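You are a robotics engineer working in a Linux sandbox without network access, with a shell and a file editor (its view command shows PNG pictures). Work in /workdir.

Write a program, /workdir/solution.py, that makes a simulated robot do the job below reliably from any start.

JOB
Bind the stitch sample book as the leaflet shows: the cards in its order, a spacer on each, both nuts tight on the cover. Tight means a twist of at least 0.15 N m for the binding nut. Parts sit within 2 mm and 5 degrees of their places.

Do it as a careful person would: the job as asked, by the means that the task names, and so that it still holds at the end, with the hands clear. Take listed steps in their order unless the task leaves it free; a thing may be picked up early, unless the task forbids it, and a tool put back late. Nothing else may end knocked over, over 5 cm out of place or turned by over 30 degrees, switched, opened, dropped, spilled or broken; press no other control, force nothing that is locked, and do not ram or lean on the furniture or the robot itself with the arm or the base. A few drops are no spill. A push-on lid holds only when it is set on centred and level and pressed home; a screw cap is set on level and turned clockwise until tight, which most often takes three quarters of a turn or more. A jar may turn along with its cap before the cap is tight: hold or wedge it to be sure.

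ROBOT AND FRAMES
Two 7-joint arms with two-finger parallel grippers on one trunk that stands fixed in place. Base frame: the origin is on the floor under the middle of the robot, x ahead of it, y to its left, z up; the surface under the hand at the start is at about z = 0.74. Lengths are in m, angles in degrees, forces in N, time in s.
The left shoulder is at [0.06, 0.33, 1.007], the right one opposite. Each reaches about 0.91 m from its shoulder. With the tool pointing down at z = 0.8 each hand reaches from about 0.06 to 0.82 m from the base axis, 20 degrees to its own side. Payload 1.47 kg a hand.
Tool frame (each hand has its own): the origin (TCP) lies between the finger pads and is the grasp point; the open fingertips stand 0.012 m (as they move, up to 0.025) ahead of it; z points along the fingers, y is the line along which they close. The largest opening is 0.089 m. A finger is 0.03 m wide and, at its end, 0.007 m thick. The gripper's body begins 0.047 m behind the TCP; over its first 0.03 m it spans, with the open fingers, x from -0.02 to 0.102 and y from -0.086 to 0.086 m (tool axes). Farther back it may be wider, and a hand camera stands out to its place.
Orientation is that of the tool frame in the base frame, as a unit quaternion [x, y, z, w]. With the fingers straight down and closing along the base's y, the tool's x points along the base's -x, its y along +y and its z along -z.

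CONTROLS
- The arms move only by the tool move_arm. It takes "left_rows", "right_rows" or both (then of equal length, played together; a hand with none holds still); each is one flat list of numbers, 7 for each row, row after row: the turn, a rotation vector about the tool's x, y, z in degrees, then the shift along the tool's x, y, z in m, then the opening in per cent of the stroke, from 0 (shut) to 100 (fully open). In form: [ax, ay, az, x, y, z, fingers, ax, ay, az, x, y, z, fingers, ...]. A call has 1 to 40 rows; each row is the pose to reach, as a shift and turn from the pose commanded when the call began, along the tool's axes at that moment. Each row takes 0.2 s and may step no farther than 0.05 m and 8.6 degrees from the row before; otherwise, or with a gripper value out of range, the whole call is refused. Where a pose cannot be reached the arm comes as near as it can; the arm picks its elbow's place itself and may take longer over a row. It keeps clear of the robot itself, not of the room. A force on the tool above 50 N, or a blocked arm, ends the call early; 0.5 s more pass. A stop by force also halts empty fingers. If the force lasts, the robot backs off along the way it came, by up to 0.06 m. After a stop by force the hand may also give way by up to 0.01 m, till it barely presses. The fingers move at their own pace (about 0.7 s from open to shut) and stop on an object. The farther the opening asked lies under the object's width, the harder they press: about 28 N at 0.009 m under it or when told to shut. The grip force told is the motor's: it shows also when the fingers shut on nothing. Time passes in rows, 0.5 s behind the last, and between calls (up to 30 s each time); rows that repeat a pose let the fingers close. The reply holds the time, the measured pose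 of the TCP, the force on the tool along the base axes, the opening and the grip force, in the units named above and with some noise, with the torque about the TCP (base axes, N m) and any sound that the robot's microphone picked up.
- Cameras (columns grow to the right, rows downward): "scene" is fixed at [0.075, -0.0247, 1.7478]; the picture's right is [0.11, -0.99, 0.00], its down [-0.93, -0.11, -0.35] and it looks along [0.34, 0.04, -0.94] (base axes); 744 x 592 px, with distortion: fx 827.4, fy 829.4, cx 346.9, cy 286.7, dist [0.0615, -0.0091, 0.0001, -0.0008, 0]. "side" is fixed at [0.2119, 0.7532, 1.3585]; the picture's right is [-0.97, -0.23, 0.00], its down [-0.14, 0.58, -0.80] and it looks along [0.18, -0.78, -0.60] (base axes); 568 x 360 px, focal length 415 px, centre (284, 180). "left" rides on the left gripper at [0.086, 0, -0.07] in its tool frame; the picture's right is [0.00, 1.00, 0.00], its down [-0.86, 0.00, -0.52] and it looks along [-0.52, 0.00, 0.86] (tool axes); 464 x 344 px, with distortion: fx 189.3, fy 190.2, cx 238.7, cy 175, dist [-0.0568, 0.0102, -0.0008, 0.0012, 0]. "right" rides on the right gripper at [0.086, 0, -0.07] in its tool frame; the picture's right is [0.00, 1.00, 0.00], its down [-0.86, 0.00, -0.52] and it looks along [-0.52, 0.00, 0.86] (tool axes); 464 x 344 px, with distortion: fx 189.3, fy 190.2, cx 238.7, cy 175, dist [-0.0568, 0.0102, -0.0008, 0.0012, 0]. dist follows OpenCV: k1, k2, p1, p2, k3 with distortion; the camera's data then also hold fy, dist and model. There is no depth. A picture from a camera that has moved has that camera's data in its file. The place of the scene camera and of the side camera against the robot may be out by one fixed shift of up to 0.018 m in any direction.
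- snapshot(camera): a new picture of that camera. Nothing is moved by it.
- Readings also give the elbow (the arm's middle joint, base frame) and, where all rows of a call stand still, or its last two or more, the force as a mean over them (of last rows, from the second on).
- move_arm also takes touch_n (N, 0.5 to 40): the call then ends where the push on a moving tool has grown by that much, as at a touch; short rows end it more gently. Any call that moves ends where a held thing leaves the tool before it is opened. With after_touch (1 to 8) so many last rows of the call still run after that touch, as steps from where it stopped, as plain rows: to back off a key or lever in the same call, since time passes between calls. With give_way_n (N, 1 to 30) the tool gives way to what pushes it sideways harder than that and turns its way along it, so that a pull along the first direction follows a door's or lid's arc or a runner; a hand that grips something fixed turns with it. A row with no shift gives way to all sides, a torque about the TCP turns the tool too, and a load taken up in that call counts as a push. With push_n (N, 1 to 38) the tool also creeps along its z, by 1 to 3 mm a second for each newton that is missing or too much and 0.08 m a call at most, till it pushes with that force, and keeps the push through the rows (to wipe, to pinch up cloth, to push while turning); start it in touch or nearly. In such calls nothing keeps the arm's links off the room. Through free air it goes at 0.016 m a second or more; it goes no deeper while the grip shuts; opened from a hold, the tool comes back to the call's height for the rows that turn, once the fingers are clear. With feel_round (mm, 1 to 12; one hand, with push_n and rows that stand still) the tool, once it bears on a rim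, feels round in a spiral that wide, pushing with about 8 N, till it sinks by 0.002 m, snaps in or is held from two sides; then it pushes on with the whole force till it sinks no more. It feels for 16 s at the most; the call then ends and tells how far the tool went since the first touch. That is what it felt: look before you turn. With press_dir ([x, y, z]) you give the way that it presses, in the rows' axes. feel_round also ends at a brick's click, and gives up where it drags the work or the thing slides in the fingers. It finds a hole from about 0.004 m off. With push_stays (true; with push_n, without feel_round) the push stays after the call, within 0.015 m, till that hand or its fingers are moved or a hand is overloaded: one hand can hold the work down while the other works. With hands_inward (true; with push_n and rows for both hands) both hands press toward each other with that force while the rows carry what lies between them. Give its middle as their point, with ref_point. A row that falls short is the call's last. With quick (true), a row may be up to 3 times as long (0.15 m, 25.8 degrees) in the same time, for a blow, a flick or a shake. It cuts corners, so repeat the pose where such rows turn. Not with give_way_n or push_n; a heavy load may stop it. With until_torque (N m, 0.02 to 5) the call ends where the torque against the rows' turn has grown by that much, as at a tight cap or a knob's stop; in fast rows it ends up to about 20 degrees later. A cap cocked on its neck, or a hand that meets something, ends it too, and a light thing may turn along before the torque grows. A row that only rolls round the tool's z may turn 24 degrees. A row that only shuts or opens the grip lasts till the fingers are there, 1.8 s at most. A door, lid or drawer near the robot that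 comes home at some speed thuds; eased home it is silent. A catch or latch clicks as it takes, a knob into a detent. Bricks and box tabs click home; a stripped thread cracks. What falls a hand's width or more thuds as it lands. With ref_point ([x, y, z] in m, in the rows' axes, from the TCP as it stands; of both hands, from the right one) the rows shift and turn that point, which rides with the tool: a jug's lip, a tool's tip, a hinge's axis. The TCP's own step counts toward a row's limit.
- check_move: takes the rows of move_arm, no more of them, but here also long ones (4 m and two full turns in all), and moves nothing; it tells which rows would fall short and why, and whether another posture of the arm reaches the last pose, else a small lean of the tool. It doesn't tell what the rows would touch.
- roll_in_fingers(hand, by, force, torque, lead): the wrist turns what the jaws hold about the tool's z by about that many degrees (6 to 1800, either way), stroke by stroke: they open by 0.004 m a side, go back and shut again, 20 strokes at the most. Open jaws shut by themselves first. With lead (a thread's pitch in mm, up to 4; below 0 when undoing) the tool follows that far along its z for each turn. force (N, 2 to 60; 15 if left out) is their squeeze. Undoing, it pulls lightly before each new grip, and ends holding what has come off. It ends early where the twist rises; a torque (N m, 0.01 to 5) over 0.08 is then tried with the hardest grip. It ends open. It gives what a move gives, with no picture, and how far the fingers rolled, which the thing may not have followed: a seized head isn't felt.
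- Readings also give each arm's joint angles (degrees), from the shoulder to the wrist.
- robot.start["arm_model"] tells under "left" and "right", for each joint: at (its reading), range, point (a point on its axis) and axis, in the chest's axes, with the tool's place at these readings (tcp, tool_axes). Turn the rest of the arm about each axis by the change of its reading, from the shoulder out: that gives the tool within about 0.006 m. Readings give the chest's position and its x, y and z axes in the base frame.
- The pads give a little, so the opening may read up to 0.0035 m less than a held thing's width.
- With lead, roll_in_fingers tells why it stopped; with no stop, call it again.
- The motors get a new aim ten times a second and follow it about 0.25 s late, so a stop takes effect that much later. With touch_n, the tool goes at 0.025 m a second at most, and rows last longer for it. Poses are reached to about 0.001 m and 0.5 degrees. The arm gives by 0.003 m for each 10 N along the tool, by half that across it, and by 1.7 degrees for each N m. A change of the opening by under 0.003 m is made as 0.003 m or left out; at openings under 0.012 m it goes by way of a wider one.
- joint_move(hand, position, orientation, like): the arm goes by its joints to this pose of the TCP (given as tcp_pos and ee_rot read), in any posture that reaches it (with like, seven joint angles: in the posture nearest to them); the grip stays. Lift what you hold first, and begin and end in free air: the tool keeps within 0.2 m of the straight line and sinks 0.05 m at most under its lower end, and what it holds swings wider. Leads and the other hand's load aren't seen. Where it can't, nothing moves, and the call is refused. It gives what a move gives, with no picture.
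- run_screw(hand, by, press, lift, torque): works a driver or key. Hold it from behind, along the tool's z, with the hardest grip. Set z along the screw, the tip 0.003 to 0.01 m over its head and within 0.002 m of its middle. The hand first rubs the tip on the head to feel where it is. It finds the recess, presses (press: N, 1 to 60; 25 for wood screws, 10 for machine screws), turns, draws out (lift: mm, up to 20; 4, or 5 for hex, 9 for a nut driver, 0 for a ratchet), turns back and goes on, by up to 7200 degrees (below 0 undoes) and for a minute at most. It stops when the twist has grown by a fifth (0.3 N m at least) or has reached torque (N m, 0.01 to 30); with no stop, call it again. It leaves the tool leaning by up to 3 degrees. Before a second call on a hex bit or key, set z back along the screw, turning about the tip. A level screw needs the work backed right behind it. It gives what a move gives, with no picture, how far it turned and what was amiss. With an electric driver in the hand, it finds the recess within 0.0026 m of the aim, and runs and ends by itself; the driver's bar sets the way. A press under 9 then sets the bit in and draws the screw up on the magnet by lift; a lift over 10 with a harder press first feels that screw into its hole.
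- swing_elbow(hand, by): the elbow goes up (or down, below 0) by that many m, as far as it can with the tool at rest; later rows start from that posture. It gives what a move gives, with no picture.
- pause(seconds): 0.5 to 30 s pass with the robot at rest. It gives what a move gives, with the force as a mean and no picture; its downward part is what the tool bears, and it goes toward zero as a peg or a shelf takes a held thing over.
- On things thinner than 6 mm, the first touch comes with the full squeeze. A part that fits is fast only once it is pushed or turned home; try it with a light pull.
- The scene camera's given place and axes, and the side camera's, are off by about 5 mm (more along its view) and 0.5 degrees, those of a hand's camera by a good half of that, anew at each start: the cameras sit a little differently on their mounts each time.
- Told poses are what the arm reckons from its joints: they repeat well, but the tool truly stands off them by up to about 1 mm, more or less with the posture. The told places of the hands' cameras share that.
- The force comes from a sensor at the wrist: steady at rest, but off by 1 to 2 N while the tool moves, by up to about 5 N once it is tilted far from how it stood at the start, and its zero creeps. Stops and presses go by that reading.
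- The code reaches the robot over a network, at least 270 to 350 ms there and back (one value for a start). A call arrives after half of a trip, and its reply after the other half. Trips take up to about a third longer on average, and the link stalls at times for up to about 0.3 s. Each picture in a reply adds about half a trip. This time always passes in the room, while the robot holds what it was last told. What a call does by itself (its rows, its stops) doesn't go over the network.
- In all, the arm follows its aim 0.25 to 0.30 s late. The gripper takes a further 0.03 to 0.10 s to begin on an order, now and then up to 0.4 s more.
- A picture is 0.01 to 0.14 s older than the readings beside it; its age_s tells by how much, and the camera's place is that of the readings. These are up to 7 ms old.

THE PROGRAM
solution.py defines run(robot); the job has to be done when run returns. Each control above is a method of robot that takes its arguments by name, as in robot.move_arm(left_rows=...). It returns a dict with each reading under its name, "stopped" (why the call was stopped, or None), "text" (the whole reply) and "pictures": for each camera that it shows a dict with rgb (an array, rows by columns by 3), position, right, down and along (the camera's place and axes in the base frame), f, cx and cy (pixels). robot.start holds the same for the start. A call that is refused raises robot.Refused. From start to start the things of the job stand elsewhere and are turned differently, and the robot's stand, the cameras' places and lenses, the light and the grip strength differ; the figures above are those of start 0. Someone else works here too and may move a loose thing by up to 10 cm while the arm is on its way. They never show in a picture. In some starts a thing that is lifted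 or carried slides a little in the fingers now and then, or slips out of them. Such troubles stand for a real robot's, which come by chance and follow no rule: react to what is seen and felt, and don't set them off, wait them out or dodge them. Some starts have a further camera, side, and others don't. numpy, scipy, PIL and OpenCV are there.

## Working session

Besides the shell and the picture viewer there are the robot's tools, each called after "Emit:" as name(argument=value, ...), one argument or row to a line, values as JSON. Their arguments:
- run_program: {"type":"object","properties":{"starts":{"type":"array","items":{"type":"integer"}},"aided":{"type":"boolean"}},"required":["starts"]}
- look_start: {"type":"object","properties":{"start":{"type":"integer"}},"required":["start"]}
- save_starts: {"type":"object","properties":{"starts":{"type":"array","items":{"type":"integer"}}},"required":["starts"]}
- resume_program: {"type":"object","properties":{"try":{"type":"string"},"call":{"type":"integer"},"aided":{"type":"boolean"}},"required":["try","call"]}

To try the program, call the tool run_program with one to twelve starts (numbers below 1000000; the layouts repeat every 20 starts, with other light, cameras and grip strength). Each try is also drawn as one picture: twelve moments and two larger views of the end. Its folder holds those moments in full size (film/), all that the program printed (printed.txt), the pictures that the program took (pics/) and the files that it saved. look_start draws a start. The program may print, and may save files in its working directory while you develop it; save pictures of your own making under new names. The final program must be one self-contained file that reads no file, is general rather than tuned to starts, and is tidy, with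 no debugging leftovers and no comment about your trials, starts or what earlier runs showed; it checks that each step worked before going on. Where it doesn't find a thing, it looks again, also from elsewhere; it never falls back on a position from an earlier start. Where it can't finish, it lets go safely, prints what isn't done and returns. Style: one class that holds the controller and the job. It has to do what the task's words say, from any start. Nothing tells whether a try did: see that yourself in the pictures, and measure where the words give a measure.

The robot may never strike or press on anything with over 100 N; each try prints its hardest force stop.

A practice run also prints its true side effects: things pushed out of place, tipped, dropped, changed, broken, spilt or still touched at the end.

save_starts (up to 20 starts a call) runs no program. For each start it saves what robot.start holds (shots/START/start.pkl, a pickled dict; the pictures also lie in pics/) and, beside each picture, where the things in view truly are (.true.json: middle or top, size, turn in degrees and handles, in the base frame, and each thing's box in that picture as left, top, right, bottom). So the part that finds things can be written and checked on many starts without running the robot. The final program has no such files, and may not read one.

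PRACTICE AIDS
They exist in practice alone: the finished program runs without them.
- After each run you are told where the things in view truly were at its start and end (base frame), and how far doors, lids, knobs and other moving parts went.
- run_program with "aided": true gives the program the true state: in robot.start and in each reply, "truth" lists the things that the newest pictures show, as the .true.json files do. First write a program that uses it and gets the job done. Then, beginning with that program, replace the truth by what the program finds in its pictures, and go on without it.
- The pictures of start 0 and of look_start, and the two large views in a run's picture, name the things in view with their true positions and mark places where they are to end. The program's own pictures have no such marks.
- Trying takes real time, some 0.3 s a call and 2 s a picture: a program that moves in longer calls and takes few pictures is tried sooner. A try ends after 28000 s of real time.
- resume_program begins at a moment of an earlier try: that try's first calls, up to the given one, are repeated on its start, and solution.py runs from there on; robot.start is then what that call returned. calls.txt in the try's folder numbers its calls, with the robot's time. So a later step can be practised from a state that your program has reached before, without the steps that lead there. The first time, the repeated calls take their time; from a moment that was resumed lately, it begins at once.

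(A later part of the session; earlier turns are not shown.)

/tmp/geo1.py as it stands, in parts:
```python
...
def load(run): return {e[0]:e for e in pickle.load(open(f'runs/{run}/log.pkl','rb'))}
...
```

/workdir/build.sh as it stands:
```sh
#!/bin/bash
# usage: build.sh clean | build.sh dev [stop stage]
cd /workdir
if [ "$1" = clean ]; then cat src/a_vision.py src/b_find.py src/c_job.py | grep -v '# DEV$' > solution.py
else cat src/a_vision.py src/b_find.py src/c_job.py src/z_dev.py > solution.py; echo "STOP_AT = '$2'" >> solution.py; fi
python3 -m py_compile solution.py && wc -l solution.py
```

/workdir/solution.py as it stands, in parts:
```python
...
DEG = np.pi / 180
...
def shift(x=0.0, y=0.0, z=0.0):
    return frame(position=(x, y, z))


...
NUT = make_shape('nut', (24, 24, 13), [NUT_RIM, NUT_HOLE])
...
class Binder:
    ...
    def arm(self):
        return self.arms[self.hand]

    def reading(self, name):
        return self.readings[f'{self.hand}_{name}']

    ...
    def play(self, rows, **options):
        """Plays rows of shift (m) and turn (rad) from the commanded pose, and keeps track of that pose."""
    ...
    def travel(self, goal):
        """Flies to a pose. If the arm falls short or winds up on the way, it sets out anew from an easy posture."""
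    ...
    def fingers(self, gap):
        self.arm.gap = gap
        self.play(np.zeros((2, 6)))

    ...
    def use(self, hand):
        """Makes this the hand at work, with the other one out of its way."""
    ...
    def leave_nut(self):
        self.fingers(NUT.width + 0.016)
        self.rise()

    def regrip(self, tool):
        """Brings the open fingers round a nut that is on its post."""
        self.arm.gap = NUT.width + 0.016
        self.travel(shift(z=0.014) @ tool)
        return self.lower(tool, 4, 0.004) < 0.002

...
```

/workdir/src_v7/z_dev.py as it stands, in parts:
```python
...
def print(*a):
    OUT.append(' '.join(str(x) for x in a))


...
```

```bash
cd /workdir && sed -n 850,1147p src/c_job.py
```

```text
            if found.support > 0.6:
                break
        note('jig', round(found.support, 2), untwist(inverse(self.book) @ found.pose))  # DEV
        if found.support > 0.6 and apart(found.pose, self.book) > 0.0012:
            moved = at_height(found.pose, self.book[2, 3]) @ inverse(self.book)
            for arm in self.arms.values():
                arm.book = moved @ arm.book
            self.book = self.arm.book
        return fit([view], JIG, self.book, (0.3, 0.3, 0, 0, 0, 0.05), reaches=(2, 1.2, 0.8)).pose

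    def thread_on(self):
        """Brings the held part down the posts and lets it go; tells whether it got there."""
        shape = self.held.shape
        on_book = inverse(self.book) @ min(self.seats(), key=lambda seat: (
            not self.feasible(self.hand, self.tool_for(seat)), abs(self.wrist_at(self.hand, self.tool_for(seat)))))
        clear = POST_HEIGHT + shape.height - on_book[2, 3]
        hover = shift(0, -0.012, clear + 0.016) @ on_book
        if shape is not SPACER:     # a wide part comes in over the book's end, not across the posts
            end = np.clip(carried(inverse(self.book), self.arm.aim[:3, 3])[0], -0.17, 0.17)
            self.travel(self.viewpoint(self.tool_for(self.book @ shift(x=end) @ hover)))
        for dx, dy in ((0, 0), (0, 0), (0, 1.2), (0, -1.2), (1.2, 0), (-1.2, 0)):
            if not self.holds():
                break
            view = self.look_from(self.tool_for(self.book @ hover))
            if self.see_held(view) is None or tilt_of(self.held.grip) > 22:
                break
            seat = self.sight_book(view) @ shift(dx * MM, dy * MM) @ on_book
            self.move(*(self.tool_for(shift(z=clear + gap) @ seat) for gap in (0.014, 0.005)), step=0.005)
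            if self.holds() and self.descend(shift(z=clear - 0.0055) @ seat, 0.0015):
                pose = self.see_held(self.look())
                if (pose is not None and tilt_of(pose) < 3 and apart(pose, seat) < 0.003
                        and pose[2, 3] < seat[2, 3] + clear - 0.003):
                    self.descend(shift(z=self.standoff(seat)) @ seat, 0.002)
                    self.let_go()
                    self.rise()
                    return True
            self.rise()
        self.put_aside()
        return False

    def descend(self, part_pose, tolerance):
        """Lowers the held part to a pose; a rub on the posts may take a second, firmer go."""
        goal = shift(z=part_pose[2, 3] - (self.arm.aim @ self.held.grip)[2, 3]) @ self.arm.aim
        return any(self.holds() and self.lower(goal, force) < tolerance for force in (3, 4, 6))

    def standoff(self, seat):
        """How far over its seat the held part is when the fingertips meet what lies there."""
        shape = self.held.shape
        tips = carried(self.tool_for(seat), box((-0.015, 0.015), (0,), (fingertip(shape.width),)))
        return max(0.0, seat[2, 3] - (0 if shape is SPACER else shape.height) - tips[:, 2].min()) + 0.0003

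    def on_posts(self, part):
        seat = self.seat(self.layers) @ shift(y=LAYERS[self.layers].spine - part.shape.spine)
        return apart(seat, part.pose) < 0.005 and askew(seat, part.pose) < 20

    def press_home(self):
        """Presses on the newest part beside the posts, rubbing it about if it hangs; tells whether it is home."""
        tips = [(post, CARD.spine + 0.0035, POST_HEIGHT) for post in POSTS]
        for x in (0,) if self.layers < len(LAYERS) - 2 else (0.028, -0.028):
            top = (self.layers + 1) * CARD.height
            high = self.gauge((x, CARD.spine + 0.004, top), 4, tips)
            for _ in range(3):
                note('pressed', self.layers, x, high * 1e3)  # DEV
                if high < 0.001:
                    break
                bearing = shift(z=-0.0012) @ self.arm.aim
                rub = (1, 1), (-1, 1), (-1, -1), (1, -1), (0, 0)
                self.move(*(shift(dx * MM, dy * MM) @ bearing for dx, dy in rub), step=0.001)
                high = self.lower(at_height(bearing, self.book[2, 3] + top + fingertip(0) - 0.004), 5) - 0.004
            self.rise()
            if abs(high) > 0.0014:
                return False
        return True

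    def lay(self, colour):
        """Puts the next flat part on the posts."""
        shape = LAYERS[self.layers]
        count = SAMPLES - self.layers // 2 if shape is SPACER else 1
        for _ in range(ATTEMPTS):
            plan = self.locate(shape, colour, count)
            if plan and (self.on_posts(plan.part) and self.press_home()
                         or self.take(plan) and self.thread_on() and self.press_home()):
                self.loose = [part for part in self.loose if not self.on_posts(part)]
                self.layers += 1
                return
        raise RuntimeError(f'a {shape.name} would not go onto the posts')

    # ------------------------------------------------------------ the nuts

    def nut_slip(self, view):
        """How far the held nut's hole is from where it was last known to be in the fingers."""
        before = view.tool @ self.held.hole
        found = find_hole(view, before) if self.holds() else None
        note('nut', found is not None and untwist(inverse(before) @ found))  # DEV
        if found is None:
            return np.inf
        self.held.hole = inverse(view.tool) @ found
        return apart(before, found)

    def weigh(self):
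        """The downward force on the tool at rest."""
        self.readings = self.robot.pause(seconds=1)
        note('weight', self.reading('wrist_force'))  # DEV
        return -self.reading('wrist_force')[2]

    def enters(self, goal):
        """Tries the held nut on a post's tip, beside its hole and then with it; tells whether it bears on the thread.
        One that doesn't seem to may have caught all the same: then a light pull feels the book's weight."""
        beside = goal @ shift(y=0.0042)
        if not (self.move(at_height(beside, self.arm.aim[2, 3])) and self.move(shift(z=0.006) @ beside, step=0.005)):
            return False
        tip = self.lower(shift(z=-0.005) @ beside, 3, 0.0012) - 0.005
        note('on tip', tip * 1e3)  # DEV
        above = shift(z=tip + 0.0015)
        if tip < -0.004 or not self.move(above @ beside, above @ goal):
            return False
        free = self.weigh()
        for depth, force in ((PILOT + 0.001, 3), (PILOT + 0.0025, 5)):
            sunk = depth - self.lower(shift(z=tip - depth) @ goal, force, 0.0012)
            if not self.holds():
                return False
            if sunk > 0.0015 and (self.readings['stopped'] or self.weigh() < free - 1.5):
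                return True
        caught = self.move(above @ goal) and self.weigh() > free + 0.7
        if caught:
            self.lower(shift(z=tip - PILOT - 0.001) @ goal, 4, 0.0012)
        return caught

    def set_nut(self):
        """Sets the held nut on the next post and lets it go. Gives the tool's pose round it on its seat, or None."""
        for dx, dy in ((0, 0), (0, 0), (-1.2, 0), (1.2, 0), (0, 1), (0, -1)):
            tool = self.over_post(self.hand)
            view = self.look_from(at_height(tool @ shift(x=-self.arm.camera[0, 3]), self.travel_height() + 0.008))
            if self.nut_slip(view) > 0.0005:
                break
            guess = at_height(shift(*tool[:3, 3]), self.book[2, 3] + POST_HEIGHT)
            tip = find_post(view, guess)
            note('post', tip is not None and untwist(inverse(guess) @ tip))  # DEV
            if tip is None:
                tip = self.sight_book(view) @ shift(POSTS[len(self.fastened)], COVER.spine, POST_HEIGHT)
            bottom = (tool @ self.held.grip @ shift(z=-NUT.height))[:3, 3]
            if self.enters(shift(*tip[:3, 3] - bottom) @ tool @ shift(dx * MM, dy * MM)):
                self.let_go()
                tool = shift(*tip[:2, 3] - tool[:2, 3]) @ tool
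                self.move(shift(z=POST_HEIGHT - PILOT - STACK_HEIGHT) @ tool)
                return tool
            self.rise()
        self.put_aside()
        return None

    def stroke(self, degrees, squeeze, sink=0.0, **options):
        """Winds the open hand back, grips the nut and turns it (clockwise above zero); tells whether it stopped."""
        self.arm.gap, way = NUT.width + 0.012, np.sign(degrees)
        self.roll(way * min(168 - abs(degrees) - way * self.wrist(self.hand), -1.0))
        self.arm.gap = NUT.width - squeeze
        self.roll(degrees, sink + PITCH * degrees / 360, **options)
        note('stroke', self.wrist(self.hand), self.readings['stopped'])  # DEV
        return 'torque' in (self.readings['stopped'] or '')

    def has_nut(self):
        return abs(self.reading('finger_gap') - NUT.width) < 0.0038

    def tighten(self):
        """Turns the nut slowly with a firm grip; tells whether the twist came up to the mark."""
        return any(self.stroke(110, 0.012, rate=3, until_torque=TIGHT) for _ in range(4))

    def leave_nut(self):
        self.fingers(NUT.width + 0.016)
        self.rise()

    def regrip(self, tool):
        """Brings the open fingers round a nut that is on its post."""
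        self.arm.gap = NUT.width + 0.016
        self.travel(shift(z=0.014) @ tool)
        return self.lower(tool, 4, 0.004) < 0.002

    def screw_down(self, tool):
        """Runs the nut between the open fingers down and tightens it; tells whether it is tight on the cover.
        One that jams high up, or spins freely on the cover, is taken off again."""
        hand, tight = self.hand, False
        for count in range(int((self.arm.aim[2, 3] - tool[2, 3] + 0.004) / PITCH)):
            tight = self.stroke(336, 0.006, 0.0008 * (count == 0), until_torque=0.1) and self.tighten()
            if tight or not self.has_nut():
                break
        there = self.has_nut()
        self.leave_nut()
        if not there:
            return False
        nut = inverse(self.book) @ tool @ NUT_GRIP
        high = self.gauge((*nut[:2, 3], STACK_HEIGHT + NUT.height), 3, [(0, COVER.spine, STACK_HEIGHT)])
        self.rise()
        note('nut height', high * 1e3, tight)  # DEV
        if tight and abs(high) < 0.0014:
            self.fastened.append((hand, inverse(self.book) @ tool))
            return True
        if tight and high > 0 or abs(high) < 0.0014:
            self.unscrew(shift(z=high) @ tool, (POST_HEIGHT - STACK_HEIGHT - PILOT - high) * tight)
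        return False

    def unscrew(self, tool, length):
        """Undoes a nut that has this length of thread in it, and puts it aside."""
        self.loose = [part for part in self.loose if apart(part.pose, tool) > 0.01]
        stuck = not self.regrip(tool)
        for _ in range(int(max(0.0, length) / PITCH * 1.2) + 2):
            stuck = stuck or self.stroke(-336, 0.012, until_torque=0.8)
        if stuck:
            raise RuntimeError('a nut is stuck on its post')
        self.held = SimpleNamespace(shape=NUT, tint=None, grip=NUT_GRIP, gap=NUT.width - 0.001)
        self.put_aside()

    def start_nut(self, plan):
        """Gets a nut onto the next post, unless it is there, and the open fingers round it; answers like set_nut."""
        seat = self.nut_seat(len(self.fastened))
        high = plan.part.pose[2, 3] - seat[2, 3]
        if apart(plan.part.pose, seat) > 0.005 or high < -0.004:
            return self.set_nut() if self.take(plan) else None
        tool = shift(*plan.part.pose[:2, 3] - seat[:2, 3]) @ self.over_post(self.hand)
        if self.regrip(shift(z=np.clip(high, 0, POST_HEIGHT - PILOT - STACK_HEIGHT)) @ tool):
            return tool
        self.rise()
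        return None

    def check_cover(self):
        """Feels whether the cover still sits in its place, and lays it on anew if it doesn't."""
        self.layers -= 1
        if self.press_home():
            self.layers += 1
        else:
            self.lay(None)

    def fasten(self):
        """Puts a nut on the next post and tightens it."""
        for _ in range(ATTEMPTS):
            plan = self.locate(NUT, None, len(POSTS) - len(self.fastened))
            tool = self.start_nut(plan) if plan else None
            if tool is not None and self.screw_down(tool):
                self.loose = [part for part in self.loose if apart(part.pose, tool) > 0.01]
                return
            if plan and not self.fastened and apart(plan.pose, self.book) < 0.115 and not self.on_book(plan.part):
                self.check_cover()
        raise RuntimeError('a nut would not go down its post')

    def retighten(self):
        """Tries the first nut again, now that the second has drawn the stack together."""
        hand, tool = self.fastened[0]
        self.use(hand)
        if not (self.regrip(self.book @ tool) and self.tighten()):
            raise RuntimeError('the first nut did not come tight again')
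        self.leave_nut()

    # ------------------------------------------------------------ the job

    def tick_off(self):
        self.to_do.pop(0)
        self.misses, self.pushes, self.phantoms = [], [], []

    def bind(self):
        views = [self.view_of(camera, self.readings['pictures'][camera]) for camera in ('scene', *HANDS)]
        self.find_book(views)
        self.tick_off()
        order = self.read_leaflet(views)
        self.tick_off()
        note('order', np.round(order, 2).tolist())  # DEV
        for hand in self.hands():
            self.calibrate(hand)
        for view in views:
            self.survey([view], NUT)
        self.order = order  # DEV
        stage('ready', self)  # DEV
        for layer, shape in enumerate(LAYERS):
            self.lay(order[layer // 2] if shape is CARD else None)
            self.tick_off()
        stage('stacked', self)  # DEV
        for step in (self.fasten, self.fasten, self.retighten):
            step()
            self.tick_off()

    def clear_away(self):
        """Leaves nothing in the hand, and takes it out of the way."""
        if self.held:
            self.put_aside()
        if self.hand:
            self.fingers(min(STROKE, self.reading('finger_gap') + 0.012))
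            self.rise()
            self.park()

    def run(self):
        try:
            self.bind()
        except (RuntimeError, self.robot.Refused) as trouble:
            print(f'Stopped because {trouble}. Not done: {", ".join(self.to_do)}.')
        else:
            print('The book is bound and both nuts are tight.')
        self.clear_away()


def run(robot):
    Binder(robot).run()
```

```bash
cd /workdir && ls runs/029* | head -30; ls runs/029*/* -d | head; python3 - <<'E'
import json,glob
f=sorted(glob.glob('shots/0/**/*scene*.true.json',recursive=True))[0]
d=json.load(open(f)); print(type(d)); 
for t in (d if isinstance(d,list) else d.get('things',d)):
    if 'nut' in str(t): print(t)
E
grep -n "TIGHT\b" src/*.py | head; cat dev/ct.sh
```

```text
runs/029_start1201:
calls.txt
film
film.png
pics
printed.txt
solution.py

runs/029_start1202:
calls.txt
film
film.png
pics
printed.txt
solution.py

runs/029_start1203:
calls.txt
film
film.png
pics
printed.txt
solution.py

runs/029_start1204:
calls.txt
film
film.png
pics
printed.txt
runs/029_start1201/calls.txt
runs/029_start1201/film
runs/029_start1201/film.png
runs/029_start1201/pics
runs/029_start1201/printed.txt
runs/029_start1201/solution.py
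runs/029_start1202/calls.txt
runs/029_start1202/film
runs/029_start1202/film.png
runs/029_start1202/pics
<class 'dict'>
{'name': 'binding nut', 'centre': [0.604, 0.235, 0.752], 'size': [0.024, 0.024, 0.013], 'yaw': -105.0, 'tilt': 0, 'foot_top_z': [0.746, 0.759], 'box': [194, 146, 209, 151]}
{'name': 'binding nut', 'centre': [0.335, -0.134, 0.752], 'size': [0.024, 0.024, 0.013], 'yaw': -99.0, 'tilt': 0, 'foot_top_z': [0.746, 0.759], 'box': [448, 355, 469, 376]}
src/a_vision.py:29:TIGHT = 0.26                # N m; the job asks for 0.15 at least
src/c_job.py:1014:        return any(self.stroke(110, 0.012, rate=3, until_torque=TIGHT) for _ in range(4))
#!/bin/bash
# ct.sh run startpattern nlines width
awk "/$2/{c=1} c" runs/$1/trace.txt | awk '/ PIC /{p=$3} !/^   #/{if ($0 ~ /^(weight|stroke|UNW|hole|jig|survey (card|front|spacer) 1 \(\))/) next; print "p"p" "$0}' | cut -c1-${4:-150} | head -${3:-100}
```

```bash
cd /workdir && cat > exp/tight.py <<'E'


class Check(Binder):
    def nuts(self):
        out = []
        for cam in ('scene', self.hand):
            t = self.robot.snapshot(camera=cam).get('truth') or []
            t = t.get('things', t) if isinstance(t, dict) else t
            out.append([(x['centre'], x['yaw']) for x in t if 'nut' in x['name']])
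        return out

    def bind(self):
        super().bind()
        for hand, tool in self.fastened:
            self.use(hand)
            self.arm.gap = NUT.width + 0.016
            self.travel(shift(z=0.05) @ self.book @ tool)
            before = self.nuts()
            self.regrip(self.book @ tool)
            self.readings = self.robot.pause(seconds=1)
            zero = self.reading('ft_torque')[2]
            self.fingers(NUT.width - 0.012)
            seen = []
            for k in range(24):
                self.play([(0, 0, 0, 0, 0, 0.25 * DEG)] * 2)
                self.readings = self.robot.pause(seconds=1)
                seen.append(round(self.reading('ft_torque')[2] - zero, 3))
                if abs(seen[-1]) > 0.18:
                    break
            self.readings = self.robot.pause(seconds=3)
            seen.append(round(self.reading('ft_torque')[2] - zero, 3))
            self.leave_nut()
            print('EXP torque', seen)
            print('EXP before', before[0]); print('EXP before', before[1])
            after = self.nuts()
            print('EXP after ', after[0]); print('EXP after ', after[1])


make = Check
E
./build.sh dev '' && cat exp/tight.py >> solution.py && python3 -m py_compile solution.py
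```

```text
1986 solution.py
```

Emit:
run_program(
  starts=[1205,1201,1206,1209],
  aided=true,
)

```text
start 1205: the program ran to its end; ended at 1085 s after 512 calls; force stops 0; side effects: none; picture: runs/030_start1205/film.png
truly, at the start (base frame, m): sample card middle [0.298, -0.375, 0.758], turned -90.0 degrees; spacer strip middle [0.33, 0.02, 0.756], turned 0.0 degrees; sample card middle [0.498, 0.195, 0.758], turned -90.0 degrees; spacer strip middle [0.33, -0.035, 0.756], turned 0.0 degrees; sample card middle [0.498, -0.375, 0.758], turned -90.0 degrees; spacer strip middle [0.33, -0.09, 0.756], turned 0.0 degrees; sample card middle [0.298, 0.195, 0.758], turned -90.0 degrees; spacer strip middle [0.33, -0.145, 0.756], turned 0.0 degrees; sample card middle [0.398, 0.195, 0.758], turned -90.0 degrees; spacer strip middle [0.33, -0.2, 0.756], turned 0.0 degrees; front cover middle [0.398, -0.375, 0.756], turned -90.0 degrees; binding nut middle [0.571, 0.112, 0.746], turned -61.0 degrees; binding nut middle [0.434, -0.263, 0.752], turned 118.0 degrees; back cover middle [0.473, -0.09, 0.768], turned -90.0 degrees; book parts board middle [0.398, -0.09, 0.747], turned -90.0 degrees; sample book leaflet middle [0.72, -0.126, 0.873], turned -95.0 degrees
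truly, at the end (base frame, m): sample card middle [0.473, -0.09, 0.753], turned -90.0 degrees; spacer strip middle [0.494, -0.091, 0.76], turned -91.0 degrees; sample card middle [0.474, -0.09, 0.759], turned -90.0 degrees; spacer strip middle [0.493, -0.09, 0.772], turned -90.0 degrees; sample card middle [0.474, -0.09, 0.765], turned -91.0 degrees; spacer strip middle [0.493, -0.09, 0.778], turned -91.0 degrees; sample card middle [0.474, -0.091, 0.771], turned -90.0 degrees; sample card middle [0.474, -0.09, 0.777], turned -91.0 degrees; front cover middle [0.474, -0.09, 0.781], turned -91.0 degrees; binding nut middle [0.494, -0.041, 0.789], turned -118.0 degrees; binding nut middle [0.493, -0.141, 0.789], turned 62.0 degrees; teal stitched napkin middle [0.586, 0.502, 0.741], its own corners [[0.718, 0.38, 0.741], [0.709, 0.624, 0.742], [0.463, 0.618, 0.741], [0.471, 0.374, 0.743]], 100% lying open; book parts board middle [0.398, -0.09, 0.747], turned -90.0 degrees; back cover middle [0.473, -0.09, 0.768], turned -91.0 degrees
EXP torque [-0.05, -0.04, -0.03, -0.02, 0.01, -0.01, 0.02, 0.0, 0.04, 0.02, 0.05, 0.03, 0.05, 0.04, 0.07, 0.07, 0.05, 0.07, 0.06, 0.06, 0.06, 0.05, 0.08, 0.07, 
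EXP before [([0.494, -0.041, 0.789], -115.0), ([0.494, -0.141, 0.789], 64.0)]
EXP before [([0.494, -0.041, 0.789], -115.0), ([0.494, -0.141, 0.789], 64.0)]
EXP after  [([0.494, -0.041, 0.789], -115.0), ([0.493, -0.141, 0.789], 62.0)]
EXP after  [([0.494, -0.041, 0.789], -115.0), ([0.493, -0.141, 0.789], 62.0)]
EXP torque [-0.03, -0.02, -0.02, 0.01, 0.01, 0.03, 0.05, 0.02, 0.04, 0.02, 0.05, 0.03, 0.05, 0.03, 0.05, 0.03, 0.07, 0.06, 0.06, 0.07, 0.07, 0.06, 0.06, 0.07, 0
EXP before [([0.494, -0.041, 0.789], -115.0), ([0.493, -0.141, 0.789], 62.0)]
EXP before [([0.494, -0.041, 0.789], -115.0), ([0.493, -0.141, 0.789], 62.0)]
EXP after  [([0.494, -0.041, 0.789], -118.0), ([0.493, -0.141, 0.789], 62.0)]
EXP after  [([0.494, -0.041, 0.789], -118.0), ([0.493, -0.141, 0.789], 62.0)]
The book is bound and both nuts are tight.
wall 2005.420375585556 epoch 1798190963.9338381

start 1201: the program ran to its end; ended at 1282 s after 578 calls; force stops 0; side effects: none; picture: runs/030_start1201/film.png
truly, at the start (base frame, m): sample card middle [0.348, -0.325, 0.758], turned -90.0 degrees; spacer strip middle [0.38, 0.07, 0.756], turned 0.0 degrees; sample card middle [0.548, 0.245, 0.758], turned -90.0 degrees; spacer strip middle [0.38, 0.015, 0.756], turned 0.0 degrees; sample card middle [0.548, -0.325, 0.758], turned -90.0 degrees; spacer strip middle [0.38, -0.04, 0.756], turned 0.0 degrees; sample card middle [0.348, 0.245, 0.758], turned -90.0 degrees; spacer strip middle [0.38, -0.095, 0.756], turned 0.0 degrees; sample card middle [0.448, 0.245, 0.758], turned -90.0 degrees; spacer strip middle [0.38, -0.15, 0.756], turned 0.0 degrees; front cover middle [0.448, -0.325, 0.756], turned -90.0 degrees; binding nut middle [0.627, 0.071, 0.746], turned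 130.0 degrees; binding nut middle [0.541, -0.205, 0.752], turned 87.0 degrees; book parts board middle [0.448, -0.04, 0.747], turned -90.0 degrees; back cover middle [0.523, -0.04, 0.768], turned -90.0 degrees; sample book leaflet middle [0.769, 0.064, 0.873], turned -88.0 degrees
truly, at the end (base frame, m): sample card middle [0.523, -0.039, 0.753], turned -91.0 degrees; spacer strip middle [0.543, -0.039, 0.76], turned 89.0 degrees; sample card middle [0.524, -0.039, 0.759], turned -91.0 degrees; spacer strip middle [0.543, -0.039, 0.772], turned 89.0 degrees; sample card middle [0.524, -0.039, 0.765], turned -91.0 degrees; spacer strip middle [0.543, -0.039, 0.778], turned 90.0 degrees; sample card middle [0.524, -0.039, 0.771], turned -91.0 degrees; spacer strip middle [0.543, -0.039, 0.766], turned -91.0 degrees; sample card middle [0.523, -0.038, 0.777], turned -91.0 degrees; spacer strip middle [0.543, -0.039, 0.754], turned -91.0 degrees; front cover middle [0.523, -0.039, 0.781], turned -91.0 degrees; binding nut middle [0.544, 0.011, 0.789], turned -16.0 degrees; binding nut middle [0.543, -0.089, 0.789], turned 30.0 degrees; teal stitched napkin middle [0.636, 0.552, 0.741], its own corners [[0.768, 0.431, 0.741], [0.759, 0.675, 0.742], [0.512, 0.668, 0.741], [0.521, 0.425, 0.743]], 100% lying open
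EXP torque [0.02, 0.03, 0.07, 0.07, 0.08, 0.08, 0.07, 0.06, 0.07, 0.06, 0.06, 0.07, 0.07, 0.07, 0.07, 0.07, 0.07, 0.08, 0.08, 0.07, 0.08, 0.08, 0.07, 0.09, 0.06
EXP before [([0.544, 0.01, 0.789], -10.0), ([0.544, -0.09, 0.789], 35.0)]
EXP before [([0.544, 0.01, 0.789], -10.0), ([0.544, -0.09, 0.789], 35.0)]
EXP after  [([0.544, 0.01, 0.789], -11.0), ([0.543, -0.09, 0.789], 30.0)]
EXP after  [([0.544, 0.01, 0.789], -11.0), ([0.543, -0.09, 0.789], 30.0)]
EXP torque [0.03, 0.02, 0.05, 0.07, 0.07, 0.06, 0.07, 0.06, 0.07, 0.07, 0.07, 0.08, 0.06, 0.07, 0.07, 0.07, 0.08, 0.08, 0.07, 0.08, 0.08, 0.08, 0.08, 0.07, 0.08
EXP before [([0.544, 0.01, 0.789], -11.0), ([0.543, -0.09, 0.789], 30.0)]
EXP before [([0.544, 0.01, 0.789], -11.0), ([0.543, -0.09, 0.789], 30.0)]
EXP after  [([0.544, 0.011, 0.789], -16.0), ([0.543, -0.089, 0.789], 30.0)]
EXP after  [([0.544, 0.011, 0.789], -16.0), ([0.543, -0.089, 0.789], 30.0)]
The book is bound and both nuts are tight.
wall 2293.949722290039 epoch 1798190963.3834512

start 1206: the program ran to its end; ended at 1271 s after 586 calls; force stops 0; side effects: none; picture: runs/030_start1206/film.png
truly, at the start (base frame, m): sample card middle [0.348, -0.425, 0.758], turned -90.0 degrees; spacer strip middle [0.38, -0.03, 0.756], turned 0.0 degrees; sample card middle [0.548, 0.145, 0.758], turned -90.0 degrees; spacer strip middle [0.38, -0.085, 0.756], turned 0.0 degrees; sample card middle [0.548, -0.425, 0.758], turned -90.0 degrees; spacer strip middle [0.38, -0.14, 0.756], turned 0.0 degrees; sample card middle [0.348, 0.145, 0.758], turned -90.0 degrees; spacer strip middle [0.38, -0.195, 0.756], turned 0.0 degrees; sample card middle [0.448, 0.145, 0.758], turned -90.0 degrees; spacer strip middle [0.38, -0.25, 0.756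], turned 0.0 degrees; front cover middle [0.448, -0.425, 0.756], turned -90.0 degrees; binding nut middle [0.614, -0.168, 0.749], turned 149.0 degrees; binding nut middle [0.591, -0.265, 0.752], turned 125.0 degrees; book parts board middle [0.448, -0.14, 0.747], turned -90.0 degrees; back cover middle [0.523, -0.14, 0.768], turned -90.0 degrees; sample book leaflet middle [0.765, -0.169, 0.873], turned -82.0 degrees
truly, at the end (base frame, m): sample card middle [0.523, -0.14, 0.753], turned -90.0 degrees; spacer strip middle [0.542, -0.141, 0.772], turned -90.0 degrees; sample card middle [0.522, -0.141, 0.759], turned -90.0 degrees; spacer strip middle [0.543, -0.141, 0.778], turned -90.0 degrees; sample card middle [0.522, -0.141, 0.765], turned -90.0 degrees; spacer strip middle [0.543, -0.141, 0.766], turned -90.0 degrees; sample card middle [0.522, -0.141, 0.771], turned -90.0 degrees; spacer strip middle [0.542, -0.141, 0.76], turned -90.0 degrees; sample card middle [0.523, -0.141, 0.777], turned -90.0 degrees; spacer strip middle [0.543, -0.14, 0.754], turned -90.0 degrees; front cover middle [0.523, -0.141, 0.781], turned -90.0 degrees; binding nut middle [0.543, -0.091, 0.789], turned -154.0 degrees; binding nut middle [0.543, -0.191, 0.789], turned 64.0 degrees; book parts board middle [0.448, -0.14, 0.747], turned -90.0 degrees; back cover middle [0.523, -0.141, 0.768], turned -90.0 degrees; teal stitched napkin middle [0.636, 0.452, 0.741], its own corners [[0.768, 0.331, 0.741], [0.759, 0.575, 0.742], [0.512, 0.568, 0.741], [0.521, 0.325, 0.743]], 100% lying open
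EXP torque [0.09, 0.08, 0.07, 0.07, 0.08, 0.06, 0.08, 0.06, 0.07, 0.07, 0.09, 0.05, 0.05, 0.07, 0.07, 0.07, 0.07, 0.07, 0.06, 0.07, 0.07, 0.06, 0.1, 0.06, 0.05]
EXP before [([0.544, -0.09, 0.789], -148.0), ([0.543, -0.19, 0.789], 71.0)]
EXP before [([0.544, -0.09, 0.789], -148.0), ([0.543, -0.19, 0.789], 71.0)]
EXP after  [([0.544, -0.091, 0.789], -148.0), ([0.544, -0.191, 0.789], 64.0)]
EXP after  [([0.544, -0.091, 0.789], -148.0), ([0.544, -0.191, 0.789], 64.0)]
EXP torque [0.02, 0.01, 0.06, 0.06, 0.07, 0.07, 0.09, 0.07, 0.07, 0.06, 0.07, 0.06, 0.07, 0.07, 0.07, 0.06, 0.07, 0.07, 0.06, 0.09, 0.07, 0.06, 0.07, 0.08, 0.07
EXP before [([0.544, -0.091, 0.789], -148.0), ([0.544, -0.191, 0.789], 64.0)]
EXP before [([0.544, -0.091, 0.789], -148.0), ([0.544, -0.191, 0.789], 64.0)]
EXP after  [([0.543, -0.091, 0.789], -154.0), ([0.543, -0.191, 0.789], 64.0)]
EXP after  [([0.543, -0.091, 0.789], -154.0), ([0.543, -0.191, 0.789], 64.0)]
The book is bound and both nuts are tight.
wall 2362.2657544612885 epoch 1798190963.4138966

start 1209: the program ran to its end; ended at 1055 s after 494 calls; force stops 0; side effects: none; picture: runs/030_start1209/film.png
truly, at the start (base frame, m): sample card middle [0.398, -0.325, 0.758], turned -90.0 degrees; spacer strip middle [0.43, 0.07, 0.756], turned 0.0 degrees; sample card middle [0.598, 0.245, 0.758], turned -90.0 degrees; spacer strip middle [0.43, 0.015, 0.756], turned 0.0 degrees; sample card middle [0.598, -0.325, 0.758], turned -90.0 degrees; spacer strip middle [0.43, -0.04, 0.756], turned 0.0 degrees; sample card middle [0.398, 0.245, 0.758], turned -90.0 degrees; spacer strip middle [0.43, -0.095, 0.756], turned 0.0 degrees; sample card middle [0.498, 0.245, 0.758], turned -90.0 degrees; spacer strip middle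 [0.43, -0.15, 0.756], turned 0.0 degrees; front cover middle [0.498, -0.325, 0.756], turned -90.0 degrees; binding nut middle [0.664, 0.172, 0.749], turned 110.0 degrees; binding nut middle [0.56, -0.174, 0.752], turned -80.0 degrees; book parts board middle [0.498, -0.04, 0.747], turned -90.0 degrees; back cover middle [0.573, -0.04, 0.768], turned -90.0 degrees
truly, at the end (base frame, m): sample card middle [0.573, -0.041, 0.753], turned -90.0 degrees; spacer strip middle [0.593, -0.04, 0.76], turned -91.0 degrees; sample card middle [0.573, -0.04, 0.759], turned -91.0 degrees; spacer strip middle [0.593, -0.04, 0.772], turned -90.0 degrees; sample card middle [0.573, -0.04, 0.765], turned -90.0 degrees; spacer strip middle [0.593, -0.04, 0.778], turned -91.0 degrees; sample card middle [0.573, -0.04, 0.771], turned -90.0 degrees; spacer strip middle [0.593, -0.04, 0.766], turned -90.0 degrees; sample card middle [0.573, -0.04, 0.777], turned -90.0 degrees; spacer strip middle [0.593, -0.041, 0.754], turned -90.0 degrees; front cover middle [0.573, -0.04, 0.781], turned -91.0 degrees; binding nut middle [0.593, 0.009, 0.789], turned -28.0 degrees; binding nut middle [0.592, -0.091, 0.789], turned -128.0 degrees
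EXP torque [-0.01, 0.04, 0.03, 0.04, 0.03, 0.05, 0.05, 0.03, 0.04, 0.03, 0.04, 0.02, 0.04, 0.05, 0.03, 0.05, 0.02, 0.03, 0.01, 0.03, 0.04, 0.02, 0.03, 0.01, -0.
EXP before [([0.593, 0.009, 0.789], -25.0), ([0.593, -0.091, 0.789], -127.0)]
EXP before [([0.593, 0.009, 0.789], -25.0), ([0.593, -0.091, 0.789], -127.0)]
EXP after  [([0.594, 0.01, 0.789], -25.0), ([0.593, -0.09, 0.789], -128.0)]
EXP after  [([0.594, 0.01, 0.789], -25.0), ([0.593, -0.09, 0.789], -128.0)]
EXP torque [0.01, 0.0, -0.01, 0.03, 0.05, 0.04, 0.06, 0.04, 0.06, 0.05, 0.06, 0.06, 0.05, 0.08, 0.07, 0.05, 0.07, 0.07, 0.06, 0.06, 0.06, 0.06, 0.06, 0.05, 0.05
EXP before [([0.594, 0.01, 0.789], -25.0), ([0.593, -0.09, 0.789], -128.0)]
EXP before [([0.594, 0.01, 0.789], -25.0), ([0.593, -0.09, 0.789], -128.0)]
EXP after  [([0.593, 0.009, 0.789], -28.0), ([0.592, -0.091, 0.789], -128.0)]
EXP after  [([0.593, 0.009, 0.789], -28.0), ([0.592, -0.091, 0.789], -128.0)]
The book is bound and both nuts are tight.
wall 2048.8816425800323 epoch 1798190964.201702
```

```bash
cd /workdir; for r in 030_start1206 030_start1201; do echo == $r; grep -n "until_torque\|^stroke\|nut height" runs/$r/trace.txt | tail -42 | cut -c1-260; done
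```

```text
== 030_start1206
499:   #365 t820 w1171 r n15 (0.5436 -0.1899 0.8172) y-152 j154 e[0.1 -0.3 -0.6 | 0.04 0.07 0.26] F(-1.5 0.3 3) Tz0.02 g21.9/13 {'until_torque': 0.1}   
500:stroke 153.9 None
502:   #367 t829 w1201 r n15 (0.5436 -0.19 0.8154) y-166 j166 e[0.1 -0.4 0.5 | -0.13 0.21 -0.15] F(-0.8 0.2 -0.2) Tz0.02 g22.4/14 {'until_torque': 0.1}   
503:stroke 166.4 None
505:   #369 t837 w1236 r n15 (0.5437 -0.1898 0.8154) y-168 j168 e[-0.1 -0.2 -0.2 | -0.03 0.19 0.29] F(-1.7 -0.4 -0.1) Tz0.00 g24.0/16 {'until_torque': 0.1}   
506:stroke 167.9 None
508:   #371 t846 w1269 r n15 (0.5438 -0.1902 0.8145) y-168 j168 e[0.0 -0.6 -0.0 | -0.17 0.10 0.33] F(-2.3 -0.2 0.1) Tz-0.03 g21.9/15 {'until_torque': 0.1}   
509:stroke 167.8 None
511:   #373 t856 w1312 r n15 (0.5435 -0.1896 0.8138) y-168 j168 e[0.2 0.1 -0.0 | 0.06 0.26 0.32] F(-0.6 0.3 -0.3) Tz0.00 g24.0/16 {'until_torque': 0.1}   
512:stroke 168.3 None
514:   #375 t866 w1353 r n15 (0.5436 -0.1901 0.8129) y-167 j168 e[0.2 -0.5 0.1 | -0.05 0.17 0.29] F(-0.5 0.2 -0.5) Tz0.01 g21.9/14 {'until_torque': 0.1}   
515:stroke 168 None
517:   #377 t874 w1372 r n15 (0.5438 -0.1897 0.8129) y-7 j17 e[0.2 0.2 -0.4 | -0.01 -0.22 -0.59] F(-0.2 0.6 -0.1) Tz-0.07 g21.9/12 {'until_torque': 0.1}  stopped in row 9 (right hand): the torque grew by the amount asked 
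518:stroke 17.1 stopped in row 9 (right hand): the torque grew by the amount asked; the commanded pose is now the measured one
520:   #379 t881 w1395 r n38 (0.544 -0.1899 0.8129) y-35 j45 e[0.5 0.1 -0.4 | -0.14 -0.29 0.01] F(0.4 0.3 -0.5) Tz-0.07 g22.4/27 {'until_torque': 0.26}  stopped in row 13 (right hand): the torque grew by the amount asked 
521:stroke 44.8 stopped in row 13 (right hand): the torque grew by the amount asked; the commanded pose is now the measured one
528:nut height 0.6 True
595:   #437 t997 w1556 r n15 (0.5426 -0.0903 0.8183) y-141 j151 e[0.6 -0.8 -1.5 | 0.26 -0.06 0.21] F(-0.7 -1.9 1.8) Tz0.00 g21.9/14 {'until_torque': 0.1}   
596:stroke 150.9 None
598:   #439 t1006 w1576 r n15 (0.5424 -0.0892 0.8166) y-158 j167 e[0.1 0.2 -0.3 | 0.17 -0.10 0.41] F(-0.2 -0.4 -0.5) Tz0.01 g21.9/14 {'until_torque': 0.1}   
599:stroke 166.6 None
601:   #441 t1015 w1596 r n15 (0.5427 -0.0899 0.8158) y-160 j168 e[-0.0 -0.6 -0.2 | 0.19 -0.16 0.18] F(-0.3 -0.2 -0.9) Tz-0.03 g24.0/16 {'until_torque': 0.1}   
602:stroke 167.5 None
604:   #443 t1023 w1615 r n15 (0.5428 -0.0896 0.8151) y-160 j168 e[-0.3 -0.2 -0.3 | 0.01 -0.24 0.23] F(-0.7 0.1 -0.5) Tz-0.03 g22.4/13 {'until_torque': 0.1}   
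605:stroke 168.2 None
607:   #445 t1032 w1640 r n15 (0.5426 -0.0895 0.8147) y-160 j168 e[-0.1 0.0 -0.5 | -0.06 0.02 0.31] F(-0.8 -0.3 -0.6) Tz0.00 g24.0/16 {'until_torque': 0.1}   
608:stroke 167.8 None
610:   #447 t1040 w1669 r n15 (0.5426 -0.0898 0.8139) y-160 j168 e[0.0 -0.2 -0.4 | -0.06 0.04 0.26] F(-0.8 -0.3 -0.6) Tz-0.02 g22.4/13 {'until_torque': 0.1}   
611:stroke 168.2 None
613:   #449 t1048 w1690 r n15 (0.5428 -0.0901 0.8137) y-14 j34 e[0.4 0.4 -0.4 | 0.12 0.03 0.53] F(0.1 1.8 -0.6) Tz-0.07 g22.4/13 {'until_torque': 0.1}  stopped in row 11 (right hand): the torque grew by the amount asked 
614:stroke 34.3 stopped in row 11 (right hand): the torque grew by the amount asked; the commanded pose is now the measured one
616:   #451 t1054 w1710 r n38 (0.5431 -0.0903 0.8137) y-37 j56 e[0.7 0.2 -0.4 | 0.18 0.22 0.07] F(0.4 1 -0.5) Tz-0.03 g22.4/27 {'until_torque': 0.26}  stopped in row 10 (right hand): the torque grew by the amount asked 
617:stroke 56.1 stopped in row 10 (right hand): the torque grew by the amount asked; the commanded pose is now the measured one
624:nut height 0.5 True
628:   #461 t1074 w1744 r n38 (0.5435 -0.1902 0.8129) y86 j-70 e[-0.4 -0.1 0.2 | -0.10 -0.03 0.11] F(-0.5 0.9 -0.7) Tz0.01 g23.2/28 {'until_torque': 0.26}  stopped in row 4 (right hand): the torque grew by the amount asked 
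629:stroke -70.5 stopped in row 4 (right hand): the torque grew by the amount asked; the commanded pose is now the measured one
== 030_start1201
524:   #387 t891 w1246 r n15 (0.5436 -0.0893 0.8182) y-137 j153 e[0.1 0.3 -0.8 | -0.03 0.01 0.36] F(-1.1 -0.3 2.5) Tz-0.03 g22.0/15 {'until_torque': 0.1}   
525:stroke 152.8 None
527:   #389 t900 w1285 r n15 (0.5441 -0.0896 0.817) y-152 j166 e[-0.2 -0.4 -0.3 | -0.28 -0.06 0.19] F(-1.2 0.3 0) Tz0.01 g22.0/14 {'until_torque': 0.1}   
528:stroke 166.2 None
530:   #391 t908 w1322 r n15 (0.5439 -0.0897 0.8159) y-154 j168 e[0.1 -0.6 -0.1 | -0.13 0.23 0.17] F(0 0.4 -0.1) Tz-0.01 g23.9/20 {'until_torque': 0.1}   
531:stroke 167.7 None
533:   #393 t917 w1353 r n15 (0.5437 -0.0897 0.8159) y-154 j168 e[0.2 -0.5 -0.8 | -0.21 -0.06 -0.09] F(-0.2 0.4 0.2) Tz-0.03 g22.4/15 {'until_torque': 0.1}   
534:stroke 167.8 None
536:   #395 t925 w1382 r n15 (0.544 -0.0904 0.815) y-154 j168 e[0.3 -1.4 -0.5 | -0.24 -0.05 0.21] F(-0.4 0.1 0) Tz-0.03 g23.9/20 {'until_torque': 0.1}   
537:stroke 168 None
539:   #397 t934 w1418 r n15 (0.5438 -0.0896 0.8144) y-155 j168 e[0.0 -0.6 -0.6 | -0.26 -0.07 0.21] F(-0.1 0.4 0) Tz-0.03 g22.4/15 {'until_torque': 0.1}   
540:stroke 168.2 None
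542:   #399 t941 w1438 r n15 (0.5436 -0.0894 0.8134) y-3 j30 e[0.1 0.5 -0.1 | 0.28 -0.03 1.19] F(0.4 0.3 0.1) Tz-0.11 g22.0/16 {'until_torque': 0.1}  stopped in row 10 (right hand): the torque grew by the amount asked 
543:stroke 29.5 stopped in row 10 (right hand): the torque grew by the amount asked; the commanded pose is now the measured one
545:   #401 t947 w1456 r n38 (0.5433 -0.0894 0.8134) y-28 j52 e[-0.0 0.5 -0.1 | -0.05 -0.15 -0.11] F(0.6 0.3 -0.2) Tz-0.06 g22.4/26 {'until_torque': 0.26}  stopped in row 11 (right hand): the torque grew by the amount asked 
546:stroke 51.8 stopped in row 11 (right hand): the torque grew by the amount asked; the commanded pose is now the measured one
553:nut height -0.1 True
586:   #430 t1006 w1550 r n15 (0.5445 0.0117 0.8186) y-125 j151 e[-0.5 -0.3 -1.0 | 0.10 -0.22 0.26] F(0 0 2.4) Tz0.01 g22.4/14 {'until_torque': 0.1}   
587:stroke 150.8 None
589:   #432 t1015 w1572 r n15 (0.5446 0.0115 0.8173) y-143 j166 e[-0.4 -0.3 -0.5 | -0.14 -0.12 0.36] F(0.9 0.2 1) Tz-0.01 g22.0/15 {'until_torque': 0.1}   
590:stroke 166.5 None
592:   #434 t1024 w1596 r n15 (0.5444 0.0114 0.8169) y-144 j168 e[-0.2 -0.3 -0.7 | 0.02 0.12 0.31] F(0.2 -0.5 0.4) Tz0.02 g23.9/20 {'until_torque': 0.1}   
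593:stroke 168 None
595:   #436 t1032 w1618 r n15 (0.5447 0.0115 0.8164) y-144 j167 e[-0.5 -0.6 -0.8 | -0.21 -0.06 0.22] F(0.1 0.7 2.3) Tz-0.03 g22.0/15 {'until_torque': 0.1}   
596:stroke 166.9 None
598:   #438 t1042 w1649 r n15 (0.5441 0.0115 0.815) y-145 j168 e[-0.0 -0.1 -0.2 | -0.25 0.05 0.13] F(-0.1 0.1 0.1) Tz-0.03 g23.9/21 {'until_torque': 0.1}   
599:stroke 167.9 None
601:   #440 t1050 w1683 r n15 (0.5439 0.0114 0.8147) y-145 j168 e[0.3 -0.0 -0.6 | -0.05 0.14 0.30] F(0.2 0.1 1.1) Tz0.01 g22.0/15 {'until_torque': 0.1}   
602:stroke 168.2 None
604:   #442 t1058 w1703 r n15 (0.5435 0.0111 0.8141) y-13 j47 e[-0.6 0.6 -0.3 | -0.21 -0.36 -0.87] F(-0.7 -0.7 0.4) Tz-0.14 g22.4/17 {'until_torque': 0.1}  stopped in row 11 (right hand): the torque grew by the amount asked 
605:stroke 47.1 stopped in row 11 (right hand): the torque grew by the amount asked; the commanded pose is now the measured one
607:   #444 t1065 w1726 r n38 (0.5448 0.01 0.8138) y-35 j67 e[1.1 0.9 -0.0 | -0.14 -0.37 -0.06] F(-0.1 -0.7 0) Tz-0.02 g22.4/26 {'until_torque': 0.26}  stopped in row 10 (right hand): the torque grew by the amount asked 
608:stroke 67.4 stopped in row 10 (right hand): the torque grew by the amount asked; the commanded pose is now the measured one
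615:nut height -0.4 True
619:   #454 t1087 w1772 r n38 (0.5443 -0.0895 0.8139) y56 j-26 e[0.2 0.4 0.1 | 0.31 -0.07 -0.06] F(-0.2 0.1 0.1) Tz0.00 g22.4/26 {'until_torque': 0.26}  stopped in row 14 (right hand): the torque grew by the amount asked 
620:stroke -26.1 stopped in row 14 (right hand): the torque grew by the amount asked; the commanded pose is now the measured one
```

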